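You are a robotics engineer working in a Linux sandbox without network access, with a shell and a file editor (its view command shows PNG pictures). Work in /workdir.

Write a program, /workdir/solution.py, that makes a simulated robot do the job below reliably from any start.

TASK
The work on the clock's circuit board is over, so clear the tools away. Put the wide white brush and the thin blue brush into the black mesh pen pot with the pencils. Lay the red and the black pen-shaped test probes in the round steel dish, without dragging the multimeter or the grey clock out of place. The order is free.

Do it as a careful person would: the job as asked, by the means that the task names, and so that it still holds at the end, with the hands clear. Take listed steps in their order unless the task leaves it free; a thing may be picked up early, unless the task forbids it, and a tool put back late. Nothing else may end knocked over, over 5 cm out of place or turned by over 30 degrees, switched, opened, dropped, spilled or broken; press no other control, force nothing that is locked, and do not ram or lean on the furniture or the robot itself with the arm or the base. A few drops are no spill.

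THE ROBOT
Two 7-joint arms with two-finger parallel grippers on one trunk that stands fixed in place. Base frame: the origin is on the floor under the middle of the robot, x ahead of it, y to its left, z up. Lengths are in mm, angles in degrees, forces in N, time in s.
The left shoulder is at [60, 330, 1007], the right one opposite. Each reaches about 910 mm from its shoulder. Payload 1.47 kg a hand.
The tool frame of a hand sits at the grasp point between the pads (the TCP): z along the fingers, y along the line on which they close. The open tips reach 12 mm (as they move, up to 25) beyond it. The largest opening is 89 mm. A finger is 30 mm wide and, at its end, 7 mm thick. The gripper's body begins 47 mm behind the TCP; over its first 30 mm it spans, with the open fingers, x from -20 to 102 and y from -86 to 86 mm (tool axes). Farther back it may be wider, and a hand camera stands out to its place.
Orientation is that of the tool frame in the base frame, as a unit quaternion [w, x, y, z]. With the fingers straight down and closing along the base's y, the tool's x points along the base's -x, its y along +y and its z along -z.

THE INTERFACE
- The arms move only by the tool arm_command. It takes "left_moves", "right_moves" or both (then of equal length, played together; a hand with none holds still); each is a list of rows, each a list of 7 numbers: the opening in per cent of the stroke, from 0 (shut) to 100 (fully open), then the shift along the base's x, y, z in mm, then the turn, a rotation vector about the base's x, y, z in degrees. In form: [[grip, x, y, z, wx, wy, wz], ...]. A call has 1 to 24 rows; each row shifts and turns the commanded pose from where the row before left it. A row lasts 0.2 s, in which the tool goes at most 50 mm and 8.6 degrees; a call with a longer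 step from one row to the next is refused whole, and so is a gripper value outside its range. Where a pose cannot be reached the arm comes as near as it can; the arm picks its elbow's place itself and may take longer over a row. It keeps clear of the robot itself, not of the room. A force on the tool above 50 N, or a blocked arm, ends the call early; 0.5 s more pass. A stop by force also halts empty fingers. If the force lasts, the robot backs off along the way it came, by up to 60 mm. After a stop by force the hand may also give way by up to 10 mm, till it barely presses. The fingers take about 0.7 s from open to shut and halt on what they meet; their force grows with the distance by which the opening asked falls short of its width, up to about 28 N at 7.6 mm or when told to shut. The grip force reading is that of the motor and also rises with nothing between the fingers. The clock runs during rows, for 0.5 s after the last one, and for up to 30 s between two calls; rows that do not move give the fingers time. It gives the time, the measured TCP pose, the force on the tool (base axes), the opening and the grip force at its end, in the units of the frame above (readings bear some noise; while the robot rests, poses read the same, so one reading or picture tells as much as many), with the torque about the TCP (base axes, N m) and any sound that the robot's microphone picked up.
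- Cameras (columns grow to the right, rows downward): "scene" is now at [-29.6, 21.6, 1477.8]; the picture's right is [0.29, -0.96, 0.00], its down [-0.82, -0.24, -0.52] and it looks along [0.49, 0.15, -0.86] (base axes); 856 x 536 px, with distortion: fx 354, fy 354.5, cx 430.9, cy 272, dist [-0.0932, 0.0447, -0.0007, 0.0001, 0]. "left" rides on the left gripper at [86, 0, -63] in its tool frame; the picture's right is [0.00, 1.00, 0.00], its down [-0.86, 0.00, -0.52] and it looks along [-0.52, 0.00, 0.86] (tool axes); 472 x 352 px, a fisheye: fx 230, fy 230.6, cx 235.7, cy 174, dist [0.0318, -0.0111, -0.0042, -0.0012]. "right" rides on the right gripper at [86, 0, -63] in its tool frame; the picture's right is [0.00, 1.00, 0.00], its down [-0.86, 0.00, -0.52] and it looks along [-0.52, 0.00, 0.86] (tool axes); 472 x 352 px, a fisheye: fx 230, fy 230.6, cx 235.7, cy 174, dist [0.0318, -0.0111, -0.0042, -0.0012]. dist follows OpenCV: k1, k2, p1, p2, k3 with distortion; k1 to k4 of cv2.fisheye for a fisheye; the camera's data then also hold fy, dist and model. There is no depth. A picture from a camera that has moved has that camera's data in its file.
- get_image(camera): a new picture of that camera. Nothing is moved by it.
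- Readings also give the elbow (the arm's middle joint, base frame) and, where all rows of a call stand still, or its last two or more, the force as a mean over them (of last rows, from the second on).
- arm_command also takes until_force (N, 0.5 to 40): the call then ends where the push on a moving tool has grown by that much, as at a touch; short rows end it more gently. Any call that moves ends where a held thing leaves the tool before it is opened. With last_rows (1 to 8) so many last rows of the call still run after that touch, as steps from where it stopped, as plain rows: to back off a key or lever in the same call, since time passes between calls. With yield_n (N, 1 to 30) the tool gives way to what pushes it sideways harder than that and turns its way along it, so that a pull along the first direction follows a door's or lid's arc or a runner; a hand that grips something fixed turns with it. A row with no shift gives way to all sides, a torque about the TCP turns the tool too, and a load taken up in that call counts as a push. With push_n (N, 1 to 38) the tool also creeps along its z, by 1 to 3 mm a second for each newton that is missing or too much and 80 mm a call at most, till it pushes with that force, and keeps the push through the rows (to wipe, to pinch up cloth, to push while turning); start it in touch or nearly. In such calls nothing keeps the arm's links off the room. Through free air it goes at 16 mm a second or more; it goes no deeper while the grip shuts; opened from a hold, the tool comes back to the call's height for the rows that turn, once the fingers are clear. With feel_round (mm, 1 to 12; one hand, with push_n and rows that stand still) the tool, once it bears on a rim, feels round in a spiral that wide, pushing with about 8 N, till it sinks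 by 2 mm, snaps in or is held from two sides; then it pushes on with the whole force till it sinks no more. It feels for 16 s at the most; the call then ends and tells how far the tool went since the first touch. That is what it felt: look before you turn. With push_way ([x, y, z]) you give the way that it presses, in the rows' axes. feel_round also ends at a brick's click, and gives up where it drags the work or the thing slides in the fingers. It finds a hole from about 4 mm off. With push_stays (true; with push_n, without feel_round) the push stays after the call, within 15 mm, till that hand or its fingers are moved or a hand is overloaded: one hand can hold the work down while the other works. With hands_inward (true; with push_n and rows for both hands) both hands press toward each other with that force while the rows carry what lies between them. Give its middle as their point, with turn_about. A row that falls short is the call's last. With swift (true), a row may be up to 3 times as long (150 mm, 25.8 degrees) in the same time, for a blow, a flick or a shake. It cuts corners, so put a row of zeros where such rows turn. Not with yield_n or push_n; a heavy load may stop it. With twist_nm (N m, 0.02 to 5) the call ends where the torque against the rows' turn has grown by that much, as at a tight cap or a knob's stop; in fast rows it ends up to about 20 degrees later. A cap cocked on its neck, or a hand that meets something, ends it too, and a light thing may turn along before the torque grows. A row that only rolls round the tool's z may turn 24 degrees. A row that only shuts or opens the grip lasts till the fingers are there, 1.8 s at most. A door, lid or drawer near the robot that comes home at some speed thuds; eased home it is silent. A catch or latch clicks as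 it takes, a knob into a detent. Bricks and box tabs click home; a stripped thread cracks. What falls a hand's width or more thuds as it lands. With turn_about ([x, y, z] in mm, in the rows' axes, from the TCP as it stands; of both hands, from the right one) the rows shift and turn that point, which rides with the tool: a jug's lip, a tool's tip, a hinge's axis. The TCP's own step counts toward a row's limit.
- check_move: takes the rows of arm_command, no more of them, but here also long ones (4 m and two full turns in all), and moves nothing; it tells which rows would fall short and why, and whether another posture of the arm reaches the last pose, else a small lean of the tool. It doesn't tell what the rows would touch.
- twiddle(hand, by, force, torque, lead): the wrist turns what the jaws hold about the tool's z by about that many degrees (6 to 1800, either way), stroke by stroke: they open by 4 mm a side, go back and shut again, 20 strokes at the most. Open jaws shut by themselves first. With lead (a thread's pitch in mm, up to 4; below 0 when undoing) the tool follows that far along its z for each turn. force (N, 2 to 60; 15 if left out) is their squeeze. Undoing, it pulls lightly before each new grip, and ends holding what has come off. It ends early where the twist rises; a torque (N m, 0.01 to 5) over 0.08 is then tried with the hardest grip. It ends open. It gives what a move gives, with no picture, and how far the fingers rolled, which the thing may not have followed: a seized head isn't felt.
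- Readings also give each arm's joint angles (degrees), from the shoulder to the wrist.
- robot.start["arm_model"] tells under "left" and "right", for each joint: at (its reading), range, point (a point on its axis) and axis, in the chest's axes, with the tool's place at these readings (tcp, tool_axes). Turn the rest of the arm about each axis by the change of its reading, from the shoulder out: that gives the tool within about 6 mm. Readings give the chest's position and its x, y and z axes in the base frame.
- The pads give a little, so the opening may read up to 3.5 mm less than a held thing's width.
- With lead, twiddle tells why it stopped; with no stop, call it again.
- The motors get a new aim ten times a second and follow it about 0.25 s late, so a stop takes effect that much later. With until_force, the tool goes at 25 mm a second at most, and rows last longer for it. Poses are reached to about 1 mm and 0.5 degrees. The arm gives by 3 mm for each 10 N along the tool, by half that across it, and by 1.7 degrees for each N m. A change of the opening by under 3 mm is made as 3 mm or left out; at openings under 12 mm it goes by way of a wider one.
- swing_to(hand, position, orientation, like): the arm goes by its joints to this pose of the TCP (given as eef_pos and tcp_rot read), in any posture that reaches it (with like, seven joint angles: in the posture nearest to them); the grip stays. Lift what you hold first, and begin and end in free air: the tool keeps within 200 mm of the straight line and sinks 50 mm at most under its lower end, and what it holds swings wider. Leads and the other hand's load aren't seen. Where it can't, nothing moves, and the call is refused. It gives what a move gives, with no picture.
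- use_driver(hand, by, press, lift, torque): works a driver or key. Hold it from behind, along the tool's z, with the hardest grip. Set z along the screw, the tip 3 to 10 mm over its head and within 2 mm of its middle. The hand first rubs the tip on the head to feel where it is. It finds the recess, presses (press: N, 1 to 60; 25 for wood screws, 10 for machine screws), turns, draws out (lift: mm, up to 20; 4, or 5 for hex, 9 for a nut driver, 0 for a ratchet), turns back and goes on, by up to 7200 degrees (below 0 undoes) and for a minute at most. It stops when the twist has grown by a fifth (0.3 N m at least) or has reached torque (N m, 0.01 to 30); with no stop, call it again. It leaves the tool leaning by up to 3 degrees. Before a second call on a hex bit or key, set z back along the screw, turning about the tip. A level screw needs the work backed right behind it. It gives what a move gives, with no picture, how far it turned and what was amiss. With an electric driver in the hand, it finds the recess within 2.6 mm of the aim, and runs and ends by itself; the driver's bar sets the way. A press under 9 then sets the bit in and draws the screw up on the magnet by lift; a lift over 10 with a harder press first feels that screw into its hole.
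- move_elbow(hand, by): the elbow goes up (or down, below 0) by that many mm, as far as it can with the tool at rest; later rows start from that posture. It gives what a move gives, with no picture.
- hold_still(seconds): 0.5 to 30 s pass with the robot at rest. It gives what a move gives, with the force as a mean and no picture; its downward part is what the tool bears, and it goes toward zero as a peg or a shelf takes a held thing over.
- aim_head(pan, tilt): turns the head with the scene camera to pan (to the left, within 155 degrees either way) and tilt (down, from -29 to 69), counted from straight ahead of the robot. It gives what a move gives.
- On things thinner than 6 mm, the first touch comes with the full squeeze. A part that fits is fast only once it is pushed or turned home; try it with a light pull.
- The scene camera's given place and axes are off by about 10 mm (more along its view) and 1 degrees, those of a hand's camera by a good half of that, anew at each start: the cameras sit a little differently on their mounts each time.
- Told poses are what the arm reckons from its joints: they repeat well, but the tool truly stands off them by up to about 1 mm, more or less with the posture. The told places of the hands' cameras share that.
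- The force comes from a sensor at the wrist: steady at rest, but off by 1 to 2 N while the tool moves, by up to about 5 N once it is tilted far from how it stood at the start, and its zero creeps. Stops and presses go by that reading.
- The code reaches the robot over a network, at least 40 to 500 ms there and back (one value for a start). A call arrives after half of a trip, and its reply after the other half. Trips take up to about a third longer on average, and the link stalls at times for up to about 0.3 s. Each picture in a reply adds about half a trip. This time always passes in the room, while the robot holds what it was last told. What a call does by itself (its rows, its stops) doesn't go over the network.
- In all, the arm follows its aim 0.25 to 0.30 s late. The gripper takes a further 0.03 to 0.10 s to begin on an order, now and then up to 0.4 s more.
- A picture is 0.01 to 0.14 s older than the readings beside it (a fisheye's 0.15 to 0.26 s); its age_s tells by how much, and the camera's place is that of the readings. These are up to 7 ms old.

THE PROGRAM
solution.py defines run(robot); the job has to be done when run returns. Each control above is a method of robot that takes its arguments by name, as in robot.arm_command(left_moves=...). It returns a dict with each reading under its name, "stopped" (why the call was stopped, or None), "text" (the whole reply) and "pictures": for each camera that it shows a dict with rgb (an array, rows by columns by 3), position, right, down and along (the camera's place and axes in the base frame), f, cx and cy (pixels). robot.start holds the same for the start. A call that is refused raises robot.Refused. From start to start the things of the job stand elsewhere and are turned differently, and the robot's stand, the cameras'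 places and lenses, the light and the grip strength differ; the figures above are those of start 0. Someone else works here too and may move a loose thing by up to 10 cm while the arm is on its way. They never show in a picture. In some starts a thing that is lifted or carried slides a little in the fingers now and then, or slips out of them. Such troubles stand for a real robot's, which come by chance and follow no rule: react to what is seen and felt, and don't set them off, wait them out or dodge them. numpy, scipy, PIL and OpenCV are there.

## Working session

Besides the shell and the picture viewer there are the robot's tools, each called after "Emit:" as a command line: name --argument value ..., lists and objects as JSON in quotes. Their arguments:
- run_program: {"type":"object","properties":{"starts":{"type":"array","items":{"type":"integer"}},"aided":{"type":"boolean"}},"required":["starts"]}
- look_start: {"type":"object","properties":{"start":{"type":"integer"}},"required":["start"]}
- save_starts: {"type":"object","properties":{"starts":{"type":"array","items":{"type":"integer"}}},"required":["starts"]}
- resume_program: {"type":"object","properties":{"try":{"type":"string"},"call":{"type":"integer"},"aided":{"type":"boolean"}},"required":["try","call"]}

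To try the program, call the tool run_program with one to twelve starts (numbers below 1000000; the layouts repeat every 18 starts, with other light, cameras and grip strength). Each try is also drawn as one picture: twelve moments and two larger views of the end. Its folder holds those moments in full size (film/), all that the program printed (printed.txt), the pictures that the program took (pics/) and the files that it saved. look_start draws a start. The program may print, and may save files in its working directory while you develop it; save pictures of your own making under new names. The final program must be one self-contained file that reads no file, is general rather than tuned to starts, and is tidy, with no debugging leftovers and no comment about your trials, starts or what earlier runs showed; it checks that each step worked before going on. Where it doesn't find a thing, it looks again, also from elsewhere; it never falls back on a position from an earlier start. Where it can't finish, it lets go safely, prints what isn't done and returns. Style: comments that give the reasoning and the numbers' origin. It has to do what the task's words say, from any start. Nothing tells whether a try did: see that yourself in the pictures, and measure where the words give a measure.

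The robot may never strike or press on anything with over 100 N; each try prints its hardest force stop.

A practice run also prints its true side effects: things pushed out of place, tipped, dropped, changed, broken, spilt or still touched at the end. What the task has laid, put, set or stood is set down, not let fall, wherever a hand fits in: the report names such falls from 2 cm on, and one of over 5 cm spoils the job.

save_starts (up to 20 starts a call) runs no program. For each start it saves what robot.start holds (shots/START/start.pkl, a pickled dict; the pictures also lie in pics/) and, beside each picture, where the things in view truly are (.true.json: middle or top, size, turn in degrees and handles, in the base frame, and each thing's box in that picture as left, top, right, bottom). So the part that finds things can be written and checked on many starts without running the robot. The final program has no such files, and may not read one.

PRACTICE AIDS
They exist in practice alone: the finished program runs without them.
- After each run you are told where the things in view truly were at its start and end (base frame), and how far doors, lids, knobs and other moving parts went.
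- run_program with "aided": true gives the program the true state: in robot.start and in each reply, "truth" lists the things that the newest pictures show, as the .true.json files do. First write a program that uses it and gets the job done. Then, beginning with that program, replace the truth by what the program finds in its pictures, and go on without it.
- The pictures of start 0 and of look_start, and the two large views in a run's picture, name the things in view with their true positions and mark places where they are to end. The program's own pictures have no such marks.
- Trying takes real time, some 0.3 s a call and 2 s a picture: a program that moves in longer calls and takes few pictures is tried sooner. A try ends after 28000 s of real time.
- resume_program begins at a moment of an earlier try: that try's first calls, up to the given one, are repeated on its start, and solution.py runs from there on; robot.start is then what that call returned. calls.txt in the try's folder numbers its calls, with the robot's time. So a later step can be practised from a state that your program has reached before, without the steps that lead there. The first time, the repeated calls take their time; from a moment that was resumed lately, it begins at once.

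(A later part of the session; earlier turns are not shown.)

```bash
cd /workdir && cat src/a_head.py src/d_arm.py src/e_desk.py
```

```text
"""Clear the tools away: both brushes into the pen pot, both test probes into the steel dish.

The hand cameras survey the desk and calibrate themselves on the pattern of its mat. Each tool is
then found, gripped, checked in the hand, set down by touch and looked at again; whatever is not
where it belongs afterwards is taken up anew. Lengths are in mm, angles in degrees, forces in N.
"""
from dataclasses import dataclass
from functools import lru_cache
from itertools import combinations, product

import cv2
import numpy as np
from scipy.ndimage import distance_transform_edt, map_coordinates
from scipy.optimize import least_squares
from scipy.spatial.transform import Rotation

UP = np.array([0.0, 0.0, 1.0])
CAMERA_AT = np.array([86.0, 0.0, -63.0])    # in the tool frame, from the robot's description

# The two containers, measured in the pictures; heights count from the mat.
POT_RADIUS, POT_HEIGHT, POT_FLOOR = 40.0, 96.0, 4.0
DISH_RADIUS, DISH_HEIGHT, DISH_FLOOR_RADIUS, DISH_FLOOR = 75.5, 41.0, 56.0, 14.0
MAT_WIDTH = 900.0
CLUTTER_HEIGHT = 44.0                       # clock, mouse, meter and keyboard are all lower


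@dataclass(frozen=True)
class Shape:
    """A long thin thing. Places along it count from its middle toward its tip or bristles."""
    name: str
    half_length: float
    half_width: float
    half_height: float
    parts: tuple        # (from, to, half width, colour), the main part first
    gaps: tuple         # (from, to, colour): that colour must have ended here
    least: float        # the score from which it counts as seen
    telling: tuple = ()     # the parts without which something else may pass for it


# Sizes as measured in the pictures.
RED_PROBE = Shape("red probe", 56, 6.5, 5.5,
                  ((-44, 22, 4.7, "red"), (-58, -46, 3, "red"), (24, 37, 3.2, "red"), (-72, -62, 1.5, "red"),
                   (40, 55, 0.7, "glint")), ((41, 58, "red"),), 0.35)
BLACK_PROBE = Shape("black probe", 56, 6.5, 5.5,
                    ((-44, 22, 4.5, "black"), (-58, -46, 2.8, "black"), (24, 38, 3, "black"), (40, 55, 1, "black"),
                     (40, 55, 0.7, "glint")), ((58, 70, "black"), (-58, -44, "glint")), 0.36)
BLUE_BRUSH = Shape("blue brush", 84, 3.5, 3, ((-83, 45, 2.6, "blue"), (73, 83, 2.5, "yellow")),
                   ((-100, -86, "blue"), (48, 62, "blue")), 0.4)
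WHITE_BRUSH = Shape("white brush", 89, 13.5, 4,
                    ((-63, -15, 9, "white"), (-15, 20, 7, "white"), (20, 32, 12, "white"),
                     (-85, -66, 7, "yellow"), (57, 88, 13, "yellow")),
                    ((-101, -90, "yellow"), (-63, -52, "yellow"), (91, 101, "yellow")), 0.42, (4,))
PENCILS = (Shape("yellow pencil", 76, 4, 4, ((-70, 70, 3.5, "yellow"),), (), 0.2),
           Shape("green pencil", 76, 4, 4, ((-70, 60, 3.5, "green"),), (), 0.2))


@dataclass
class Stick:
    """Where such a thing is: its middle and the unit vector toward its tip."""
    shape: Shape
    centre: np.ndarray
    axis: np.ndarray
    score: float = 0.0

    def at(self, along):
        return self.centre + np.multiply.outer(along, self.axis)

    def line(self, step=4.0):
        half = self.shape.half_length
        return self.at(np.linspace(-half, half, int(2 * half / step) + 1))

    def distance(self, points):
        half = self.shape.half_length
        return norm(points - self.at(np.clip((points - self.centre) @ self.axis, -half, half)))

    def apart(self, other):
        """How far the ends of the two lie from each other, at the worse end."""
        return norm(self.line()[[0, -1]] - other.line()[[0, -1]]).max()


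def norm(v):
    return np.linalg.norm(v, axis=-1)


def unit(v):
    return v / (norm(v)[..., None] + 1e-9)


def heading(degrees):
    a = np.radians(degrees)
    return np.stack([np.cos(a), np.sin(a), np.zeros_like(a)], -1)


def turn(axis, degrees):
    return Rotation.from_rotvec(np.multiply.outer(degrees, axis), degrees=True).as_matrix()


def angle_between(a, b):
    """The angle of the turn from one orientation to the other."""
    return np.degrees(np.arccos(np.clip(((a * b).sum((-2, -1)) - 1) / 2, -1, 1)))


def frame(z, x):
    """The orientation with this z axis whose x axis is nearest to the given one."""
    z = unit(z)
    y = unit(np.cross(z, x))
    return np.stack([np.cross(y, z), y, z], -1)


def grid(xs, ys, z):
    return np.stack(np.broadcast_arrays(xs[:, None], ys[None, :], z), -1).astype(float)


def ramp(value, low, high):
    return np.clip((value - low) / (high - low), 0, 1)


def blur(image, sigma):
    return cv2.GaussianBlur(image, (0, 0), sigma)


def mean_seen(values, axis, unseen=0.0):
    """The mean over what is in view (not NaN), or the given value where nothing is."""
    count = np.isfinite(values).sum(axis)
    return np.where(count > 0, np.nansum(values, axis) / np.maximum(count, 1), unseen)


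def tip_reach(gap):
    """How far the finger tips stand out beyond the TCP; measured by touching the desk."""
    return float(np.interp(gap, [0, 12, 25, 40, 60, 89], [24.3, 24.8, 25, 24, 21, 12]))


def hand_boxes(gap):
    """The hand as boxes (low corner, high corner) in the tool frame, from side views of it."""
    half, tip = gap / 2, tip_reach(gap)
    finger = [(half, half + 8, tip - 10, tip), (half, half + 13, tip - 43, tip - 10),
              (half, half + 26, tip - 52, tip - 43), (half, half + 39, tip - 61, tip - 52),
              (0, min(half + 52, 88), -58, tip - 61)]
    boxes = [((-15, min(s * a, s * b), low), (15, max(s * a, s * b), high))
             for a, b, low, high in finger for s in (1, -1)]
    boxes += [((-22, -55, -78), (38, 55, -47)), ((-42, -55, -250), (42, 55, -78)),
              ((38, -18, -104), (110, 18, -50))]
    return np.array(boxes, float)


@lru_cache(maxsize=None)
def hand_points(gap):
    """Points all over the hand's surface, closer together on the fingers."""
    points = []
    for low, high in hand_boxes(gap):
        counts = np.ceil((high - low) / (5 if high[2] > -40 else 12)).astype(int) + 1
        box = np.array(list(product(*map(np.linspace, low, high, counts))))
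        points.append(box[((box == low) | (box == high)).any(1)])
    return np.vstack(points)


# ---------------------------------------------------------------------------------- the arms

class Setback(Exception):
    """A step did not work as planned; the job goes on with a fresh look."""


class Chain:
    """The kinematics of one arm, for many postures at a time."""

    def __init__(self, start, side):
        model, chest = start["arm_model"][side], np.array(start["chest position"])
        self.at, self.limits = np.array(model["at"]), np.array(model["range"])
        self.points, self.tcp = np.array(model["point"]) + chest, np.array(model["tcp"]) + chest
        self.axes = unit(np.array(model["axis"], float))
        self.tool = Rotation.from_matrix(np.array(model["tool_axes"]).T).as_matrix()

    def forward(self, joints):
        """The TCP, the tool's orientation, and a point on each joint's axis with that axis."""
        rotation, shift = np.tile(np.eye(3), (len(joints), 1, 1)), np.zeros((len(joints), 3))
        points, axes = [], []
        for point, axis, angle in zip(self.points, self.axes, (joints - self.at).T):
            points.append(rotation @ point + shift)
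            axes.append(rotation @ axis)
            rotation = rotation @ turn(axis, angle)
            shift = points[-1] - rotation @ point
        return rotation @ self.tcp + shift, rotation @ self.tool, np.stack(points, 1), np.stack(axes, 1)

    def inverse(self, positions, tools, joints=None, roll=0.0):
        """Postures for these poses, and which of them are sound.

        They start from the given joints, or else elbow up with the forearm rolled as given. The
        third joint stays as it starts, which keeps the elbow high above the desk.
        """
        if joints is None:
            wrist = positions - 247 * tools[:, :, 2] - self.points[0]
            joints = np.tile([0.0, 10, 0, 100, roll, 70, 0], (len(positions), 1))
            joints[:, 0] = np.degrees(np.arctan2(wrist[:, 1], wrist[:, 0])) * np.sign(self.axes[0, 2])
            twist = self.forward(joints)[1].transpose(0, 2, 1) @ tools
            joints[:, 6] = np.degrees(np.arctan2(twist[:, 1, 0] - twist[:, 0, 1], twist[:, 0, 0] + twist[:, 1, 1]))
            joints[:, 6] *= np.sign(self.axes[6] @ self.tool[:, 2])
        joints, free = np.array(np.broadcast_to(joints, (len(positions), 7)), float), [0, 1, 3, 4, 5, 6]
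        for _ in range(18):
            position, tool, points, axes = self.forward(joints)
            error = np.c_[(positions - position) / 300, Rotation.from_matrix(tools @ tool.transpose(0, 2, 1)).as_rotvec()]
            slope = np.concatenate([np.cross(axes, position[:, None] - points) / 300, axes], 2)[:, free]
            step = np.degrees(np.linalg.solve(slope @ slope.transpose(0, 2, 1) + 1e-3 * np.eye(6),
                                              slope @ error[..., None])[..., 0])
            joints[:, free] += step * np.minimum(1, 25 / (np.abs(step).max(1, keepdims=True) + 1e-9))
        joints = (joints + 180) % 360 - 180
        # The elbow is straight at 23 degrees and the wrist at 0; both are singular there.
        sound = (np.abs(error).max(1) < 3e-3) & (self.margin(joints) > 6) & (joints[:, 3] > 36) & (joints[:, 5] > 15)
        return joints, sound

    def margin(self, joints):
        return np.minimum(joints - self.limits[:, 0], self.limits[:, 1] - joints).min(-1)

    def links(self, joints):
        """Points along the arm from the elbow to the hand; the links are within 55 mm of them."""
        position, tool, points, _ = self.forward(joints)
        corners = np.stack([points[:, 3], points[:, 5], points[:, 6], position - 110 * tool[:, :, 2]], 1)
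        share_of = np.linspace(0, 1, 7)[:, None, None, None]
        return np.concatenate(corners[:, :-1] + share_of * (corners[:, 1:] - corners[:, :-1]), 1)


class Arm:
    """One arm with its gripper and its camera."""

    def __init__(self, robot, side):
        self.robot, self.side, self.chain = robot, side, Chain(robot.start, side)
        self.grip = 100.0
        self.held = None            # the stick in the fingers, in the tool frame
        self.mount, self.palette = np.zeros(6), None
        self.note(robot.start)

    def note(self, reply):
        w, x, y, z = reply[f"{self.side}_tcp_rot"]
        self.position = np.array(reply[f"{self.side}_eef_pos"], float)
        self.tool = Rotation.from_quat([x, y, z, w]).as_matrix()
        self.joints = np.array(reply[f"{self.side}_joint angles"], float)
        self.gap = reply[f"{self.side}_finger_gap"]
        self.stopped = reply.get("stopped")

    def rows(self, poses, step, angle):
        rows, position, tool = [], self.position, self.tool
        for next_position, next_tool in poses:
            shift = next_position - position
            rotation = Rotation.from_matrix(next_tool @ tool.T).as_rotvec(degrees=True)
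            count = int(max(1, np.ceil(norm(shift) / step), np.ceil(norm(rotation) / angle)))
            rows += [[self.grip, *(shift / count).tolist(), *(rotation / count).tolist()]] * count
            position, tool = next_position, next_tool
        return rows

    def command(self, rows, **options):
        for i in range(0, len(rows), 24):
            try:
                self.note(self.robot.arm_command(**{f"{self.side}_moves": rows[i:i + 24]}, **options))
            except self.robot.Refused as refusal:
                raise Setback(f"the robot refused a move: {refusal}")
            if self.held and (self.gap < 2.5 or "left the tool" in (self.stopped or "")):
                name, self.held = self.held.shape.name, None
                raise Setback(f"the {name} slipped out of the fingers")
            if self.stopped:
                break

    def follow(self, poses, step=25, angle=5):
        """Go through these poses in free air."""
        self.command(self.rows(poses, step, angle))
        position, tool = poses[-1]
        if norm(self.position - position) > 8 or angle_between(self.tool, tool) > 4:
            raise Setback(f"the {self.side} arm fell short of its pose")

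    def shift(self, offset, step=25):
        self.follow([(self.position + offset, self.tool)], step)

    def feel(self, position, force, step):
        """Go straight toward the position till the tool touches something; tells whether it did."""
        self.command(self.rows([(position, self.tool)], step, 5), until_force=force)
        return bool(self.stopped)

    def withdraw(self, rise):
        """Draw the empty hand away: a level one goes backward first, off the brush that it stood up."""
        back = self.position - 55 * self.tool[:, 2] * (self.tool[2, 2] > -0.7)
        self.command(self.rows([(back, self.tool)], 12, 5) + [[self.grip, 0, 0, rise / 4, 0, 0, 0]] * 4)

    def can_follow(self, poses):
        """Ask the robot, which picks the elbow's place itself, whether it gets through the poses."""
        stride = int(np.ceil(len(poses) / 20))
        rows = self.rows(poses[::-stride][::-1], np.inf, np.inf)
        return not self.robot.check_move(**{f"{self.side}_moves": rows}).get(f"{self.side} hand would fall short")

    def swing(self, joints):
        """Go to a posture by the joints; tells whether the robot took the order."""
        position, tool = [value[0] for value in self.chain.forward(joints[None])[:2]]
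        x, y, z, w = Rotation.from_matrix(tool).as_quat().tolist()
        try:
            self.note(self.robot.swing_to(hand=self.side, position=position.tolist(),
                                          orientation=[w, x, y, z], like=joints.tolist()))
        except self.robot.Refused:
            return False
        if norm(self.position - position) > 10:
            raise Setback(f"the {self.side} arm was stopped on its way")
        return True

    def jaws(self, gap):
        self.grip = float(np.clip(gap / 0.889, 0, 100))     # the stroke is 88.9 mm
        if gap > 0:
            self.held = None
        self.command([[self.grip, 0, 0, 0, 0, 0, 0]] * 2)

    def look(self):
        # A picture is up to a quarter of a second older than its pose, so the arm has to be at rest.
        self.note(self.robot.hold_still(seconds=0.5))
        view = View(self.robot.get_image(camera=self.side)["pictures"][self.side], self.position, self.tool, self.gap)
        view.remount(self.mount)
        if self.palette:
            view.classify(self.palette)
        return view

    def held_stick(self):
        """What the fingers hold, in the base frame."""
        return Stick(self.held.shape, self.position + self.tool @ self.held.centre, self.tool @ self.held.axis)

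    def hold(self, stick):
        self.held = in_tool(stick, self.position, self.tool)


def in_tool(stick, position, tool):
    return Stick(stick.shape, (stick.centre - position) @ tool, stick.axis @ tool)


# ---------------------------------------------------------------------------------- the desk

def outline_distance(points, centre, outline):
    """The distance from a body of revolution whose wall runs through these (radius, height) pairs."""
    flat = np.stack([norm(points[..., :2] - centre[:2]), points[..., 2] - centre[2]], -1)
    distance = np.inf
    for a, b in zip(np.array(outline[:-1]), np.array(outline[1:])):
        along = np.clip((flat - a) @ (b - a) / ((b - a) @ (b - a)), 0, 1)
        distance = np.minimum(distance, norm(flat - a - along[..., None] * (b - a)))
    return distance


class Desk:
    """What is known of the desk: the mat, the clutter on it, the two containers and the sticks."""

    xs, ys = np.arange(360.0, 940, 2), np.arange(-380.0, 700, 2)    # all that the arms reach of it

    def __init__(self, floor):
        self.floor = floor
        self.heights = np.full((len(self.xs), len(self.ys)), CLUTTER_HEIGHT)
        self.front, self.right, self.left = self.xs[0], self.ys[0], self.ys[-1]
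        self.pot = self.dish = self.field = None
        self.sticks = {}

    def window(self, spot, reach, step=2):
        """The grid's coordinates within reach of a spot."""
        return [values[np.abs(values - middle) <= reach][::step // 2] for values, middle in zip((self.xs, self.ys), spot)]

    def map_clutter(self, views, xs, ys, without=None):
        heights = clutter_heights(views, self.floor, xs, ys, without)
        cells = np.ix_(np.isin(self.xs, xs), np.isin(self.ys, ys))
        self.heights[cells] = np.where(np.isnan(heights), self.heights[cells], heights)
        self.field = None

    def find_edges(self):
        bare = cv2.morphologyEx(np.uint8(self.heights == 0), cv2.MORPH_OPEN, np.ones((15, 15)))
        i, j = np.nonzero(bare)
        if len(i) < 10000:
            raise Setback("the mat was not found")
        # The mat's printed border, 10 mm wide, does not count as bare.
        self.front, self.right = self.xs[i.min()] - 10, self.ys[j.min()] - 10
        self.left = self.right + MAT_WIDTH

    def clutter_distance(self, points):
        """The distance from the mapped clutter, negative inside it. Leads are too low to count."""
        if self.field is None:
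            heights, cells = self.heights * (self.heights > 12), grid(self.xs, self.ys, 0)
            heights[self.xs < self.front] = 0
            for centre, radius in ((self.pot, POT_RADIUS), (self.dish, DISH_RADIUS)):
                if centre is not None:
                    heights[norm(cells[..., :2] - centre[:2]) < radius + 4] = 0
            solid = heights[..., None] > np.arange(0, CLUTTER_HEIGHT + 40, 4)
            self.field = (distance_transform_edt(~solid, (2, 2, 4)) - distance_transform_edt(solid, (2, 2, 4))).astype("f4")
        index = (points - [self.xs[0], self.ys[0], self.floor + 2]) / [2, 2, 4]
        return map_coordinates(self.field, np.moveaxis(index, -1, 0), order=1, mode="nearest") - 1

    def things_distance(self, points, ignore=None):
        """The distance from the containers' walls and from all sticks but the one being handled."""
        distance = np.full(points.shape[:-1], 99.0)
        if self.pot is not None:
            wall = outline_distance(points, self.pot, [(POT_RADIUS - 1, 0), (POT_RADIUS - 1, POT_HEIGHT)])
            distance = np.minimum(distance, wall - 2)
        if self.dish is not None:
            wall = outline_distance(points, self.dish, [(DISH_FLOOR_RADIUS, DISH_FLOOR), (DISH_RADIUS - 1, DISH_HEIGHT)])
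            distance = np.minimum(distance, wall - 1)
        for shape, stick in self.sticks.items():
            if shape is not ignore:
                distance = np.minimum(distance, stick.distance(points) - shape.half_width)
        return distance

    def room_distance(self, points):
        """Only the mat is mapped; what stands round it is kept clear of as blocks along its edges."""
        far = 1e4
        blocks = [((self.front + 110, -far, -far), (far, self.right - 35, self.floor + 150)),     # jug
                  ((self.front + 230, -far, -far), (far, self.right - 170, far)),                 # computer
                  ((self.front + 460, -far, -far), (far, far, far)),                              # screen, lamp
                  ((-far, self.left + 85, -far), (far, far, far)),                                # wall
                  ((-far, self.left - 110, -far), (self.front - 20, far, self.floor + 160))]      # bed
        return np.min([norm(points - np.clip(points, low, high)) for low, high in blocks], 0)

    def ground(self, points):
        """The height of the mat, or of the dish's floor, under the points."""
        if self.dish is None:
            return np.full(points.shape[:-1], self.floor)
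        return self.floor + DISH_FLOOR * (norm(points[..., :2] - self.dish[:2]) < DISH_RADIUS)

    def cell(self, points):
        """The clutter's height at the points."""
        index = (points[..., :2] - [self.xs[0], self.ys[0]]) / 2
        return map_coordinates(self.heights, np.moveaxis(index, -1, 0), order=0, mode="nearest")
```

```bash
cd /workdir && cat src/f_plan.py
```

```text
# ---------------------------------------------------------------------------------- planning

@dataclass(frozen=True)
class Handling:
    """How a tool is gripped and where it belongs."""
    side: str           # the arm on its container's side
    home: str
    span: tuple         # where along it the fingers may go for putting it away: from, best, to
    width: float        # what the fingers then read


# A brush is held by its ferrule, so that the fingers end above the pot's rim when its handle
# stands on the floor. A probe is held on the even part of its body, behind the collar.
HANDLING = {BLACK_PROBE: Handling("left", "dish", (-38, -8, 6), 8.5),
            RED_PROBE: Handling("left", "dish", (-38, -8, 6), 8.5),
            BLUE_BRUSH: Handling("right", "pot", (38, 54, 62), 6.0),
            WHITE_BRUSH: Handling("right", "pot", (40, 45, 50), 26.0)}
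HOVER = 85.0            # the height above a grip from which the hand looks and to which it lifts
SPARE = 13.0            # how much wider than a thing the fingers open round it


@dataclass
class Pose:
    """A planned pose of the tool, reached in a straight line from the posture that lies above it."""
    position: np.ndarray
    tool: np.ndarray
    above: np.ndarray
    approach: np.ndarray        # from the pose to that posture
    cost: float


def shortfall(clearance, wanted):
    return np.maximum(wanted - clearance, 0) ** 2


class Planner:
    """Chooses postures and ways for one arm."""

    def __init__(self, arm, other, desk):
        self.arm, self.other, self.desk, self.chain = arm, other, desk, arm.chain

    def hand(self, positions, tools, gap):
        return positions[..., None, :] + hand_points(round(gap)) @ tools.swapaxes(-1, -2)

    def body_clearance(self, joints):
        """Of the arm's links from the desk, the room and the other arm, per posture."""
        links = self.chain.links(joints)
        camera = self.other.position + self.other.tool @ CAMERA_AT
        others = np.vstack([self.chain_of_other(), self.other.position, camera])
        position, tool = self.chain.forward(joints)[:2]
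        mine = np.concatenate([links, position[:, None], (position + tool @ CAMERA_AT)[:, None]], 1)
        return np.min([(self.desk.room_distance(links) - 55).min(1),
                       (links[..., 2] - 55 - self.desk.floor - CLUTTER_HEIGHT).min(1) + 10,
                       (self.desk.things_distance(links[:, :-7]) - 55).min(1),
                       norm(mine[:, :, None] - others).min((1, 2)) - 130], 0)

    def chain_of_other(self):
        return self.other.chain.links(self.other.joints[None])[0]

    def free_clearance(self, joints, gap, held=None):
        """Of the arm, the hand and what it holds from everything, per posture."""
        positions, tools = self.chain.forward(joints)[:2]
        points = self.hand(positions, tools, gap)[:, ::3]
        if held:
            points = np.concatenate([points, positions[:, None] + held.line(8) @ tools.swapaxes(1, 2)], 1)
        distance = np.min([self.desk.things_distance(points, held and held.shape), self.desk.room_distance(points),
                           points[..., 2] - self.desk.floor - CLUTTER_HEIGHT], 0)
        return np.minimum(distance.min(1), self.body_clearance(joints))

    def route(self, start, goal, gap, held=None):
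        """The lowest way by the joints that is clear, as postures, or None.

        A straight line between the postures is arched by raising the shoulder. Near its ends the
        way need only be as clear as the ends are.
        """
        t = np.linspace(0, 1, max(4, int(np.abs(goal - start).max() / 4) + 2))
        for arch in (0, 4, 9, 16, 25):
            way = start + t[:, None] * (goal - start)
            way[:, 1] -= arch * np.sin(np.pi * t) ** 0.6
            check = np.unique(np.linspace(0, len(t) - 1, 17).astype(int))
            clearance = self.free_clearance(way[check], gap, held)
            wanted = np.minimum(22, np.minimum(clearance[0] - 3 + 70 * t, clearance[-1] - 3 + 70 * (1 - t)))
            if (clearance >= wanted[check]).all():
                return way
        return None

    def travel(self, joints, start=None):
        start = self.arm.joints if start is None else start
        return np.abs(joints - start) @ [1, 1, 0.5, 0.5, 0.6, 0.6, 0.5]

    def viewpoint(self, target, places):
        """A posture whose camera looks at the target from one of the places, the earlier the better."""
        cases = list(product(range(len(places)), np.arange(0, 360, 20.0)))
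        index, bearing = np.array([c[0] for c in cases]), np.array([c[1] for c in cases])
        cameras = np.array(places)[index]
        # The camera looks 31 degrees off the fingers; the target goes 9 degrees nearer to the
        # picture's upper edge, since the fingers fill its lower part.
        sight = unit(target - cameras)
        level = frame(sight, heading(10.0) + 0.3 * UP)
        tools = level @ turn(UP, bearing) @ turn(np.array([0, 1.0, 0]), 22.0)
        joints, sound = self.chain.inverse(cameras - tools @ CAMERA_AT, tools)
        cost = 60 * index + self.travel(joints) * 0.5 + 250 * (1 + tools[:, 2, 2]) + shortfall(self.chain.margin(joints), 15)
        for i in np.argsort(cost):
            if sound[i] and self.free_clearance(joints[i][None], 89)[0] > 25:
                return joints[i]
        return None

    def reachable(self, positions, tools, approaches, rolls=(0,)):
        """(index, posture above, cost) of the poses for which the whole approach is within reach."""
        found = []
        for roll in rolls:
            low, low_sound = self.chain.inverse(positions, tools, roll=roll)
            high, high_sound = self.chain.inverse(positions + approaches, tools, low)
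            cost = 0.1 * (shortfall(np.minimum(self.chain.margin(low), self.chain.margin(high)), 18)
                          + shortfall(np.minimum(low[:, 3], high[:, 3]), 48) + shortfall(high[:, 5], 35))
            sound = low_sound & high_sound & (np.abs(high - low).max(1) < 60) & (low[:, 4] * roll >= 0)
            sound[sound] = np.minimum(self.body_clearance(low[sound]), self.body_clearance(high[sound])) > 0 if sound.any() else []
            found += [(i, high[i], cost[i]) for i in np.flatnonzero(sound)]
        return found

    def grips(self, stick, span, gap):
        """Ways to take the stick from above, best first."""
        shape, desk = stick.shape, self.desk
        cases = np.array(list(product(np.arange(span[0], span[2] + 1, 4.0 if span[2] - span[0] < 60 else 10.0),
                                      (1, -1), (0, 4, -4, 8, -8, 14, -14, 22, -22), (0, 4, -4, 8, -8, 14, -14))))
        along, side, pitch, roll = cases.T
        across = unit(np.cross(UP, stick.axis))
        downward = turn(stick.axis, roll) @ turn(across, pitch) @ np.cross(across, stick.axis)
        tools = frame(downward, side[:, None] * stick.axis)
        # The stick goes 9 mm deep between the pads, or as deep as the ground lets the tips go.
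        positions = stick.at(along) - downward * (tip_reach(gap) - 9)
        tips = positions[:, None] + np.array(list(product((-15, 15), (-gap / 2 - 7, gap / 2 + 7), [25]))) @ tools.swapaxes(1, 2)
        positions[:, 2] += np.maximum(0, desk.ground(stick.at(along)) - tips[..., 2].min(1))
        # The length of stick that lies well within the pads decides how firmly it is held.
        inside = (stick.at(along[:, None] + np.arange(-20, 21)) - positions[:, None]) @ tools
        bite = ((np.abs(inside[..., 0]) < 15) & (inside[..., 2] < 23.7)).sum(1)
        cost = 0.02 * (along - span[1]) ** 2 + 0.04 * pitch ** 2 + 0.15 * roll ** 2 + 0.15 * shortfall(bite, 24)
        grips, keep = [], np.flatnonzero(bite >= 9)
        for i, above, strain in self.reachable(positions[keep], tools[keep], np.tile(UP * HOVER, (len(keep), 1))):
            grips.append(Pose(positions[keep[i]], tools[keep[i]], above, UP * HOVER, cost[keep[i]] + strain))
        for grip in grips:
            hand = self.hand(grip.position, grip.tool, gap)
            swept = hand + np.arange(0, 4)[:, None, None] * grip.approach / 3
            things = min(desk.things_distance(swept[:, ::2], shape).min(), desk.room_distance(hand[::4]).min())
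            tips = hand[hand_points(round(gap))[:, 2] > 20]
            body = hand[hand_points(round(gap))[:, 2] < -40]
            clutter = min(desk.clutter_distance(hand).min(), (body[:, 2] - desk.floor).min() - 8)
            grip.cost += (4 * shortfall(things, 7) + 1000 * (things < 1) + shortfall(max(clutter, -6), 6)
                          + 40 * np.mean(desk.cell(tips) > 0))
        return sorted((grip for grip in grips if grip.cost < 1000), key=lambda grip: grip.cost)

    def placing(self, held, goals, start, gap, shunned=(), stay=0.0):
        """The best pose that brings the held stick to one of the goals, and the way there.

        A goal is (middle, axis, the way the fingers should point, approach, cost). With stay, each
        millimetre and degree that the hand has to go from its start costs that much.
        """
        desk = self.desk
        centres, axes, pointing, approaches, costs = [np.array(column) for column in zip(*goals)]
        tools = frame(axes, pointing) @ frame(held.axis, UP).T
        positions = centres - tools @ held.centre
        upright = abs(axes[0, 2]) > 0.7
        rolls = (90, -90) if upright else (0,)      # a level hand needs the forearm rolled, either way
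        here, facing = self.chain.forward(start[None])[:2]
        costs = costs + stay * (norm(positions + approaches - here) + angle_between(tools, facing[0]))
        poses = [Pose(positions[i], tools[i], above, approaches[i], costs[i] + strain + 0.1 * self.travel(above, start))
                 for i, above, strain in self.reachable(positions, tools, approaches, rolls)]
        best, routes = None, 0
        for pose in sorted(poses, key=lambda pose: pose.cost):
            if (best and pose.cost >= best[0].cost) or routes > 25:
                break
            if any(norm(pose.position - place) < 8 for place in shunned):
                continue
            moves = [0 * UP, pose.approach / 6, pose.approach / 3]
            if upright:     # the open hand leaves a standing brush backward
                moves += [-25 * pose.tool[:, 2], -50 * pose.tool[:, 2]]
            hand = self.hand(pose.position + np.array(moves), pose.tool, gap)[:, ::2]
            clearance = min(desk.things_distance(hand, held.shape).min(), desk.room_distance(hand[:, ::2]).min(),
                            desk.clutter_distance(hand[0]).min() + 8, hand[..., 2].min() - desk.floor + 8 * (not upright))
            pose.cost += 0.6 * shortfall(clearance, 16 if upright else 6)
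            if (clearance < 2 and upright) or (best and pose.cost >= best[0].cost):
                continue
            routes += 1
            way = self.route(start, pose.above, 25, held)
            if way is not None:
                best = pose, way
        return best

    def in_dish(self, shape):
        """Goals on the dish's floor, side by side, with the lead leaving toward the meter's side."""
        goals, desk = [], self.desk
        for bearing, offset in product(np.arange(0, 360, 10.0), (-24, -14, 0, 14, 24)):
            axis = heading(bearing)
            centre = desk.dish + offset * np.cross(UP, axis) + UP * (DISH_FLOOR + shape.half_height)
            others = [stick.distance(Stick(shape, centre, axis).line()).min() for other, stick in desk.sticks.items()
                      if other is not shape]
            cost = 40 * (1 - axis @ heading(30.0)) + 0.1 * (abs(offset) - 14) ** 2 + 0.5 * shortfall(min(others + [99]), 22)
            goals.append((centre, axis, -UP, UP * 60, cost))
        return goals

    def in_pot(self, shape):
        """Goals in the pot, handle down, in the room left by what stands there, leaning to the rim."""
        desk, radius = self.desk, shape.parts[0][2]
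        stands = []
        for bearing, foot_radius, swing in product(np.arange(0, 360, 15.0), (12, 17, 22), (0, -25, 25)):
            foot = desk.pot + foot_radius * heading(bearing) + UP * POT_FLOOR
            rim = desk.pot + (POT_RADIUS - radius - 8) * heading(bearing + swing) + UP * POT_HEIGHT
            axis = unit(rim - foot)
            line = foot + np.arange(0, 2 * shape.half_length, 4)[:, None] * axis
            others = [stick.distance(line).min() - other.parts[0][2] for other, stick in desk.sticks.items()
                      if other is not shape]
            cost = 0.4 * shortfall(min(others + [99]) - radius, 14) + 0.02 * (foot_radius - 17) ** 2
            stands.append((cost, bearing, foot + shape.half_length * axis, axis))
        chosen = []
        for stand in sorted(stands, key=lambda stand: stand[0]):
            if len(chosen) < 10 and all(norm(stand[2] - other[2]) > 7 for other in chosen):
                chosen.append(stand)
        # The approach starts with the foot above the pencils, which end 135 mm over the mat.
        # A hand that points to the right would hide the pot from the other hand's camera.
        return [(centre, axis, heading(bearing), axis * 145 / axis[2], cost + 0.02 * shortfall(bearing, 0))
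                for (cost, _, centre, axis), bearing in product(chosen, np.arange(-50, 131, 10.0))]

    def on_mat(self, stick):
        """Goals on bare mat close by, well within reach, where the hand has room all along the stick."""
        desk, shape = self.desk, stick.shape
        spots = grid(*desk.window(stick.centre, 260, 20), desk.floor + shape.half_height).reshape(-1, 3)
        spots = spots[norm(spots[:, :2] - self.chain.points[0, :2]) < 630]
        goals = []
        for bearing in np.arange(0, 360, 30.0):
            axis, across = heading(bearing), heading(bearing + 90)
            outline = (np.linspace(-1, 1, 25)[:, None, None] * (shape.half_length + 8) * axis
                       + np.linspace(-1, 1, 7)[:, None] * (shape.half_width + 20) * across).reshape(-1, 3)
            points = spots[:, None] + outline
            room = desk.things_distance(points, shape).min(1)
            cost = (0.15 * norm(spots - stick.centre) + 15 * (1 - axis @ stick.axis) + 0.05 * shortfall(room, 65)
                    + 300 * (desk.cell(points) > 0).mean(1))
            bare = (desk.cell(points).max(1) <= 12) & (room > 10) & (points[..., 0].min(1) > desk.front + 10)
            goals += [(spots[i], axis, -UP, UP * 70, cost[i]) for i in np.flatnonzero(bare)]
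        return sorted(goals, key=lambda goal: goal[-1])[:150]
```

```bash
cd /workdir && cat src/g_job.py
```

```text
# ---------------------------------------------------------------------------------- the job

# The first look over the desk: (camera's place, heading, tilt of the hand). The hand turns a lot
# between the views, which is what lets the camera's mount be told from the mat's height.
SURVEY = {"right": [((500, -60, 1090), -40, 10), ((600, -110, 1070), -100, 28), ((720, -130, 1070), -170, 31),
                    ((660, 40, 1040), -150, 22), ((540, -70, 1070), -200, 20), ((580, -300, 1060), -270, -4)],
          "left": [((510, 330, 1080), 40, 10), ((620, 460, 1030), 110, 25), ((760, 480, 1020), 190, 31),
                   ((700, 280, 1020), 170, 25), ((560, 260, 1030), 100, 20), ((620, 540, 1040), 265, -4)]}
SURVEYED = {"right": (-350, 250), "left": (50, 680)}
REST = {"right": ((450, -340, 1150), -180, 10), "left": ((450, 400, 1150), 180, 10)}
ROUGH_FLOOR = 750.0     # a desk's usual height; the calibration starts from it


class Job:
    def __init__(self, robot):
        self.arms = {side: Arm(robot, side) for side in ("right", "left")}
        self.desk = Desk(ROUGH_FLOOR)
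        self.planners = {side: Planner(arm, self.other(arm), self.desk) for side, arm in self.arms.items()}
        self.recent = None      # (spot, views) of the last look round, till something is handled
        self.origin = None      # where the tool in the hand lay, as a goal for putting it back
        self.watching = False   # whether the idle hand's camera is on the pot
        self.done = set()       # the tools that have been seen in their places

    def other(self, arm):
        return self.arms["left" if arm.side == "right" else "right"]

    # ------------------------------------------------------------------ moving

    def posture(self, arm, camera, bearing, tilt):
        tool = turn(UP, bearing) @ turn(np.array([0, 1.0, 0]), tilt) @ np.diag([-1.0, 1, -1])
        return arm.chain.inverse((camera - tool @ CAMERA_AT)[None], tool[None])[0][0]

    def go(self, arm, joints):
        """Take the empty hand to a posture."""
        if np.abs(joints - arm.joints).max() < 2:
            return
        way = self.planners[arm.side].route(arm.joints, joints, arm.gap)
        if way is None:
            arm.withdraw(60)
            way = self.planners[arm.side].route(arm.joints, joints, arm.gap)
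        if way is None:
            raise Setback(f"no clear way for the {arm.side} arm")
        arched = np.abs(way - np.linspace(way[0], way[-1], len(way))).max() > 1
        stops = sorted({len(way) // 5, len(way) * 4 // 5, len(way) - 1}) if arched else [len(way) - 1]
        for last, stop in zip([0] + stops, stops):
            if stop > last and not arm.swing(way[stop]):
                arm.follow(list(zip(*arm.chain.forward(way[last + 1:stop + 1])[:2])), 40, 8)

    def carry(self, arm, way):
        """Take the hand with its load gently along a way."""
        poses = list(zip(*arm.chain.forward(way[1:])[:2]))
        if arm.can_follow(poses):
            arm.follow(poses, 30, 6)
        elif not all(arm.swing(joints) for joints in way[::-5][::-1]):
            raise Setback("the robot refused the way")

    def rest(self, arm):
        self.go(arm, self.posture(arm, *REST[arm.side]))

    def take_turn(self, arm):
        """Only one arm works at a time."""
        self.rest(self.other(arm))
        return self.planners[arm.side]

    # ------------------------------------------------------------------ looking

    def survey(self):
        """Calibrate both cameras, map the desk and note where everything is."""
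        desk, views, floors = self.desk, {}, []
        for side, arm in self.arms.items():
            views[side] = []
            arm.jaws(89)
            for offset in ((0, 0, 0), (-35, 20, 15)):
                for camera, bearing, tilt in SURVEY[side]:
                    if arm.swing(self.posture(arm, np.add(camera, offset), bearing, tilt)):
                        views[side].append(arm.look())
                arm.mount, floor, error = calibrate(views[side], np.arange(380.0, 920), np.arange(*SURVEYED[side], 1.0), ROUGH_FLOOR)
                if error < 1.2:
                    break
            if error > 3:
                raise Setback(f"the {side} camera's views of the desk do not agree")
            floors.append(floor)
            arm.palette = Palette(views[side], grid(np.arange(490, 800, 3), np.arange(-260, 580, 3), floor).reshape(-1, 3))
            for view in views[side]:
                view.classify(arm.palette)
            arm.swing(self.posture(arm, *REST[side]))
        desk.floor = np.mean(floors)
        for side, ys in (("right", desk.ys[desk.ys < 170]), ("left", desk.ys[desk.ys >= 170])):
            desk.map_clutter(views[side], desk.xs, ys)
        desk.find_edges()
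        for shape, handling in HANDLING.items():
            low, high = SURVEYED[handling.side]
            middle = np.array([desk.front + 200, (low + high) / 2])
            self.find_home(handling.home, views[handling.side], middle, 300)
            self.find_stick(shape, views[handling.side], middle, 300)

    def find_home(self, home, views, spot, reach):
        """Look for the pot or the dish within reach of a spot; tells whether it is there."""
        desk = self.desk
        score, place = (find_pot if home == "pot" else find_dish)(views, desk.floor, *desk.window(spot, reach, 6))
        if score < (0.25 if home == "pot" else 0.35):
            return False
        setattr(desk, home, place)
        desk.field = None
        if home == "dish":
            for view in views:
                view.mark_dish(place)
        elif len(views) > 1:
            for pencil in PENCILS:
                stick = find_standing(pencil, views, place)
                if stick.score > pencil.least:
                    desk.sticks[pencil] = stick
        return True

    def find_stick(self, shape, views, spot, reach):
        """Look for a tool within reach of a spot, and in and on its container."""
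        desk, home = self.desk, HANDLING[shape].home
        found = [find_lying(shape, views, desk.floor, *desk.window(spot, reach))]
        if home == "pot" and desk.pot is not None:
            found += [find_standing(shape, views, desk.pot), find_raised(shape, views, desk.pot)]
        if home == "dish" and desk.dish is not None:
            found.append(find_lying(shape, views, desk.floor, *desk.window(desk.dish, 40)))
        # Mesh and pencils hide much of what is in the pot, and steel gives less contrast than the mat.
        found = [stick for stick in found if stick.score > shape.least * (0.6 if self.is_home(stick) else 1)]
        if not found:
            return None
        desk.sticks[shape] = max(found, key=lambda stick: stick.score * (1.25 if self.is_home(stick) else 1))
        return desk.sticks[shape]

    def look_round(self, spot):
        """Three views of a spot from different sides. The containers near it are found anew."""
        if self.recent and norm(self.recent[0] - spot[:2]) < 60:
            return self.recent[1]
        desk, arm = self.desk, self.arms["left" if spot[1] > self.desk.right + 480 else "right"]
        planner, views = self.take_turn(arm), []
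        target = np.r_[spot[:2], desk.floor + 25]
        inward = unit((arm.chain.points[0] - target) * [1, 1, 0])
        for bearing in (105, 0, -105):
            places = [target + turn(UP, bearing) @ inward * radius + inward * pull + UP * height
                      for radius, pull, height in ((110, 0, 250), (120, 0, 300), (110, 60, 270), (120, 40, 350), (70, 120, 320))]
            joints = planner.viewpoint(target, places)
            if joints is not None:
                self.go(arm, joints)
                if arm.gap < 80:
                    arm.jaws(89)
                views.append(arm.look())
        if len(views) < 2:
            raise Setback("no viewpoint within reach")
        for home in ("pot", "dish"):
            place = getattr(desk, home)
            if place is not None and norm(place[:2] - spot[:2]) < 220:
                self.find_home(home, views, place, 130)
        self.recent = spot[:2], views
        return views

    def search_spots(self, near):
        """The place where a thing was last seen, then all the mat, the nearest parts first."""
        desk = self.desk
        spots = [np.array([desk.front + 190, y]) for y in np.linspace(desk.right + 130, desk.left - 130, 4)]
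        return spots if near is None else [near[:2]] + sorted(spots, key=lambda spot: norm(spot - near[:2]))

    def locate(self, shape):
        """A fresh, close view of a tool, and of the clutter round it."""
        last = self.desk.sticks.pop(shape, None)
        for spot in self.search_spots(last and last.centre):
            views = self.look_round(spot)
            stick = self.find_stick(shape, views, spot, 250)
            if stick and norm(stick.centre[:2] - self.recent[0]) > 90:
                views = self.look_round(stick.centre)
                stick = self.find_stick(shape, views, stick.centre, 150)
            if stick:
                self.desk.map_clutter(views, *self.desk.window(stick.centre, 170), without=stick)
                return stick
        self.desk.sticks.pop(shape, None)
        return None

    def locate_home(self, home):
        for spot in self.search_spots(getattr(self.desk, home)):
            if self.find_home(home, self.look_round(spot), spot, 200):
                return
        raise Setback(f"the {home} was not found")

    def is_home(self, stick):
        desk, (foot, top) = self.desk, sorted(stick.line()[[0, -1]], key=lambda end: end[2])
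        if HANDLING[stick.shape].home == "dish":
            return (desk.dish is not None and norm(stick.centre[:2] - desk.dish[:2]) < 42
                    and stick.centre[2] < desk.floor + DISH_HEIGHT - 4)
        if desk.pot is None or top[2] < desk.floor + POT_HEIGHT + 15:
            return False
        at_rim = foot + (top - foot) * (desk.floor + POT_HEIGHT - foot[2]) / (top[2] - foot[2])
        return foot[2] < desk.floor + 30 and max(norm(foot[:2] - desk.pot[:2]), norm(at_rim[:2] - desk.pot[:2])) < POT_RADIUS + 2

    def watch(self, arm):
        """Up to two views by the idle hand of the pot and of the brush that hangs above it."""
        watcher, pot = self.other(arm), self.desk.pot
        views, taken = [], []
        watcher.jaws(89)
        # A brush swivels about the line on which the fingers close, so that is the best line of sight.
        for bearing in sorted(np.arange(30.0, 181, 15), key=lambda bearing: -abs(heading(bearing) @ arm.tool[:, 1])):
            if len(views) < 2 and heading(bearing) @ arm.tool[:, 2] > -0.6 and all(abs(bearing - b) > 35 for b in taken):
                places = [pot + heading(bearing) * out + UP * height for out, height in ((240, 350), (280, 390), (210, 450))]
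                joints = self.planners[watcher.side].viewpoint(pot + UP * 120, places)
                if joints is not None:
                    self.go(watcher, joints)
                    views.append(watcher.look())
                    taken.append(bearing)
        return views

    def see_in_hand(self, arm, views):
        """Measure how the stick sits between the pads, where it can only have slid and swivelled."""
        stick, pads = arm.held_stick(), arm.position + 18 * arm.tool[:, 2]
        # The hand's own camera lies in the plane of the swivel and can only tell the slide.
        angles, directions = np.zeros(1), [0.4 * arm.tool[:, 1]]
        if len(views) > 1:
            angles = np.arange(-45.0, 46, 3)
            directions.append(np.cross(arm.tool[:, 1], stick.axis))
        angle, slide = np.array(list(product(angles, np.arange(-30.0, 31, 6 if len(views) > 1 else 2)))).T
        swivel = turn(arm.tool[:, 1], angle)
        axes = swivel @ stick.axis
        guess = best_of(stick.shape, views, pads + swivel @ (stick.centre - pads) + slide[:, None] * axes, axes, 1)[0]
        seen, unslid = refine(guess, views, directions, 3), refine(stick, views, directions[:1], 2, slide=False)
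        if seen.score > max(0.4 * stick.shape.least, unslid.score + 0.03):
            arm.hold(seen)

    # ------------------------------------------------------------------ handling

    def goals(self, planner, stick, home):
        if home == "mat":
            return planner.on_mat(stick)
        if home == "back":
            return [self.origin] + planner.on_mat(stick)
        return planner.in_pot(stick.shape) if home == "pot" else planner.in_dish(stick.shape)

    def choose_grip(self, planner, stick, home, span, shunned):
        """The grip that is best together with the placing that it allows, or None."""
        gap = HANDLING[stick.shape].width + SPARE
        goals = self.goals(planner, stick, home)
        grips = [grip for grip in planner.grips(stick, span, gap) if all(norm(grip.position - p) > 7 for p in shunned)]
        best = None, np.inf
        # The hand can face either way along the stick, which leads to quite different placings.
        for facing in (1, -1):
            for grip in [grip for grip in grips if facing * grip.tool[:, 0] @ stick.axis > 0][:2] if goals else []:
                plan = planner.placing(in_tool(stick, grip.position, grip.tool), goals, grip.above, gap)
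                if plan and grip.cost + plan[0].cost < best[1]:
                    best = grip, grip.cost + plan[0].cost
        return best[0]

    def put_away(self, stick, shunned):
        """Take a tool to its container, or first to a better place on the mat if it lies awkwardly."""
        shape, handling = stick.shape, HANDLING[stick.shape]
        if getattr(self.desk, handling.home) is None:
            self.locate_home(handling.home)
            return
        arm, home = self.arms[handling.side], handling.home
        grip = self.choose_grip(self.take_turn(arm), stick, home, handling.span, shunned)
        cost = grip.cost if grip else np.inf
        if cost > 160:
            span = (-0.7 * shape.half_length, 0, handling.span[2])
            for helper in (arm, self.other(arm)):
                aside = self.choose_grip(self.take_turn(helper), stick, "mat", span, shunned)
                if aside and aside.cost + 130 < cost:
                    arm, home, grip = helper, "mat", aside
                    break
        if grip is None:
            shunned.clear()
            raise Setback(f"no way to take the {shape.name}")
        self.take_turn(arm)
        self.recent = None
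        self.pick_up(arm, stick, grip, shunned)
        self.put_down(arm, home)

    def pick_up(self, arm, stick, grip, shunned):
        shape, width = stick.shape, HANDLING[stick.shape].width
        relative = frame(stick.axis, UP).T
        offset, tool = relative @ (grip.position - stick.centre), relative @ grip.tool
        arm.jaws(width + SPARE)
        self.go(arm, grip.above)
        # Look on the way down, twice: the thing may have been moved since it was found.
        for height in (20, 6):
            seen = refine(stick, [arm.look()], [unit(np.cross(UP, stick.axis))], 2.5)
            if seen.score < max(0.45 * stick.score, 0.7 * shape.least) or seen.apart(stick) > 12:
                raise Setback(f"the {shape.name} is not where it was")
            seen.score, stick = stick.score, seen
            position = stick.centre + frame(stick.axis, UP) @ offset
            position[2] = grip.position[2]
            arm.follow([(np.r_[position[:2], arm.position[2]], frame(stick.axis, UP) @ tool)])
            if arm.feel(position + UP * height, 3, 5):
                shunned.append(grip.position)
                raise Setback(f"something is in the way to the {shape.name}")
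        # Thin things are only held if the tips reach the ground, so that is felt for.
        low = stick.at((position - stick.centre) @ stick.axis)[2] - self.desk.ground(position) < 14
        if arm.feel(position - UP * (6 if low else 0), 2, 2):
            touch = arm.position[2]
            if touch > position[2] + 6:
                shunned.append(grip.position)
                raise Setback(f"something is in the way to the {shape.name}")
            stick.centre[2] += min(0.0, touch - position[2])
            # Tips that drag over the mat while closing jam against it, so they have to be just clear.
            for rise in (1.3, 0.5, 0.5):
                if arm.position[2] < touch + 0.5:
                    arm.shift(UP * rise)
        arm.jaws(0)
        if not 3 < arm.gap < width + 6:
            arm.jaws(width + SPARE)
            shunned.append(grip.position)
            raise Setback(f"the fingers missed the {shape.name}")
        self.origin = stick.centre, stick.axis, arm.tool[:, 2], grip.approach, 0.0
        arm.hold(stick)
        # The pads centre the stick and line it up.
        arm.held.centre[1] = arm.held.axis[1] = 0
        arm.held.axis = unit(arm.held.axis)
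        arm.shift(grip.approach, 15)

    def put_down(self, arm, home):
        """Bring what the hand holds above its place, look, lower it by touch, and let go."""
        shape, gap, shunned = arm.held.shape, arm.gap + SPARE, []
        try:
            for attempt in range(5):
                pose = self.hover(arm, home, gap, shunned)
                # A touch well above the place is a rim or a pencil. If it keeps coming, the tool has
                # turned in the fingers and one end is down already.
                if self.lower(arm, pose, home, tolerance=(10, 10, 18, 25, 35)[attempt]):
                    break
                shunned.append(pose.position)
                arm.follow([(pose.position + pose.approach, pose.tool)], 15)
            else:
                raise Setback(f"the {shape.name} did not go into its place")
        finally:
            self.desk.sticks[shape] = arm.held_stick() if arm.held else Stick(shape, arm.position, UP)
        arm.jaws(gap)
        arm.withdraw(75)

    def hover(self, arm, home, gap, shunned):
        """Get above the place; each look from there may call for another pose. Returns the last."""
        planner, looked = self.planners[arm.side], False
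        for look_again in (home in ("pot", "dish"),) * 2 + (False,):
            goals = self.goals(planner, arm.held_stick(), home)
            plan = goals and planner.placing(arm.held, goals, arm.joints, gap, shunned, stay=1.0 if looked else 0.0)
            near = plan and (norm(plan[0].position + plan[0].approach - arm.position) < 40
                             and angle_between(plan[0].tool, arm.tool) < 25)
            if near:
                arm.follow([(plan[0].position + plan[0].approach, plan[0].tool)], 15)
            else:
                if looked:      # the watching arm may be in the way
                    self.rest(self.other(arm))
                    plan = goals and planner.placing(arm.held, goals, arm.joints, gap, shunned)
                if not plan:
                    raise Setback(f"no way to put the {arm.held.shape.name} in its place")
                self.carry(arm, plan[1])
            if (looked and near) or not look_again:
                return plan[0]
            self.look_before_placing(arm, home)
            looked = True

    def look_before_placing(self, arm, home):
        """Find the container once more, and see how the tool sits in the fingers."""
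        desk, before = self.desk, getattr(self.desk, home)
        own = arm.look()
        views = self.watch(arm) if home == "pot" else []
        self.watching = bool(views)
        if (views or home == "dish") and not self.find_home(home, views or [own], before, 130):
            raise Setback(f"the {home} is not where it was")
        for shape, stick in desk.sticks.items():
            if shape in HANDLING and HANDLING[shape].home == home and norm(stick.centre[:2] - before[:2]) < 60:
                stick.centre = stick.centre + getattr(desk, home) - before
        own.mark_dark(arm.held_stick().centre)
        self.see_in_hand(arm, views + [own])

    def lower(self, arm, pose, home, tolerance):
        """Go down till the tool rests; tells whether that happened where it should."""
        way_down = -unit(pose.approach)
        if not arm.can_follow([(pose.position, pose.tool)]):
            return False
        if not arm.feel(pose.position - 14 * way_down, 2, 4) and not arm.feel(pose.position + 15 * way_down, 1.5, 2):
            return False
        if (pose.position - arm.position) @ way_down > tolerance:
            return False
        if home == "pot" and self.watching:
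            # The pot's floor feels just like the mat, so only a look tells that the pot is still there.
            before = self.desk.pot
            if self.find_home("pot", [self.other(arm).look()], before, 130) and norm(self.desk.pot - before) > 20:
                return False
        return True

    def recover(self):
        """Get both hands empty and clear of the desk."""
        self.recent = None
        for arm in self.arms.values():
            if arm.held:
                try:
                    self.rest(self.other(arm))
                    self.put_down(arm, "back")
                except Setback as setback:
                    print(f"Setback: {setback}.")
            if arm.held:
                arm.feel(np.r_[arm.position[:2], self.desk.floor], 2, 4)
                arm.jaws(arm.gap + SPARE)
            if arm.position[2] < self.desk.floor + 180:
                arm.withdraw(self.desk.floor + 180 - arm.position[2])

    def attempt(self, step, *arguments):
        """Do a step; if it fails, say why and get the hands free."""
        try:
            return step(*arguments)
        except Setback as setback:
            print(f"Setback: {setback}.")
        try:
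            self.recover()
        except Setback as setback:
            print(f"Setback: {setback}.")

    def attend_to(self, shape, shunned):
        """Look where a tool is, and handle it unless it is in its place; tells whether it was seen."""
        stick = self.locate(shape)
        if stick and self.is_home(stick):
            self.done.add(shape)
        elif stick:
            # Whatever shares its container may be disturbed, and is looked at again afterwards.
            self.done -= {other for other in HANDLING if HANDLING[other].home == HANDLING[shape].home}
            self.put_away(stick, shunned)
        return stick is not None

    def work(self):
        """Go on till every tool has been seen in its place, or has had its share of attempts."""
        self.survey()
        shunned, attempts = {shape: [] for shape in HANDLING}, dict.fromkeys(HANDLING, 9)
        while waiting := [shape for shape in HANDLING if shape not in self.done and attempts[shape] > 0]:
            shape = waiting[0]
            seen = self.attempt(self.attend_to, shape, shunned[shape])
            # A search of the whole mat that found nothing is made twice at the most.
            attempts[shape] -= 0 if shape in self.done else 5 if seen is False else 1


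def run(robot):
    job = Job(robot)
    job.attempt(job.work)
    for arm in job.arms.values():
        job.attempt(job.rest, arm)
    for shape, handling in HANDLING.items():
        if shape not in job.done:
            print(f"Not done: the {shape.name} is not in the {handling.home}.")
```

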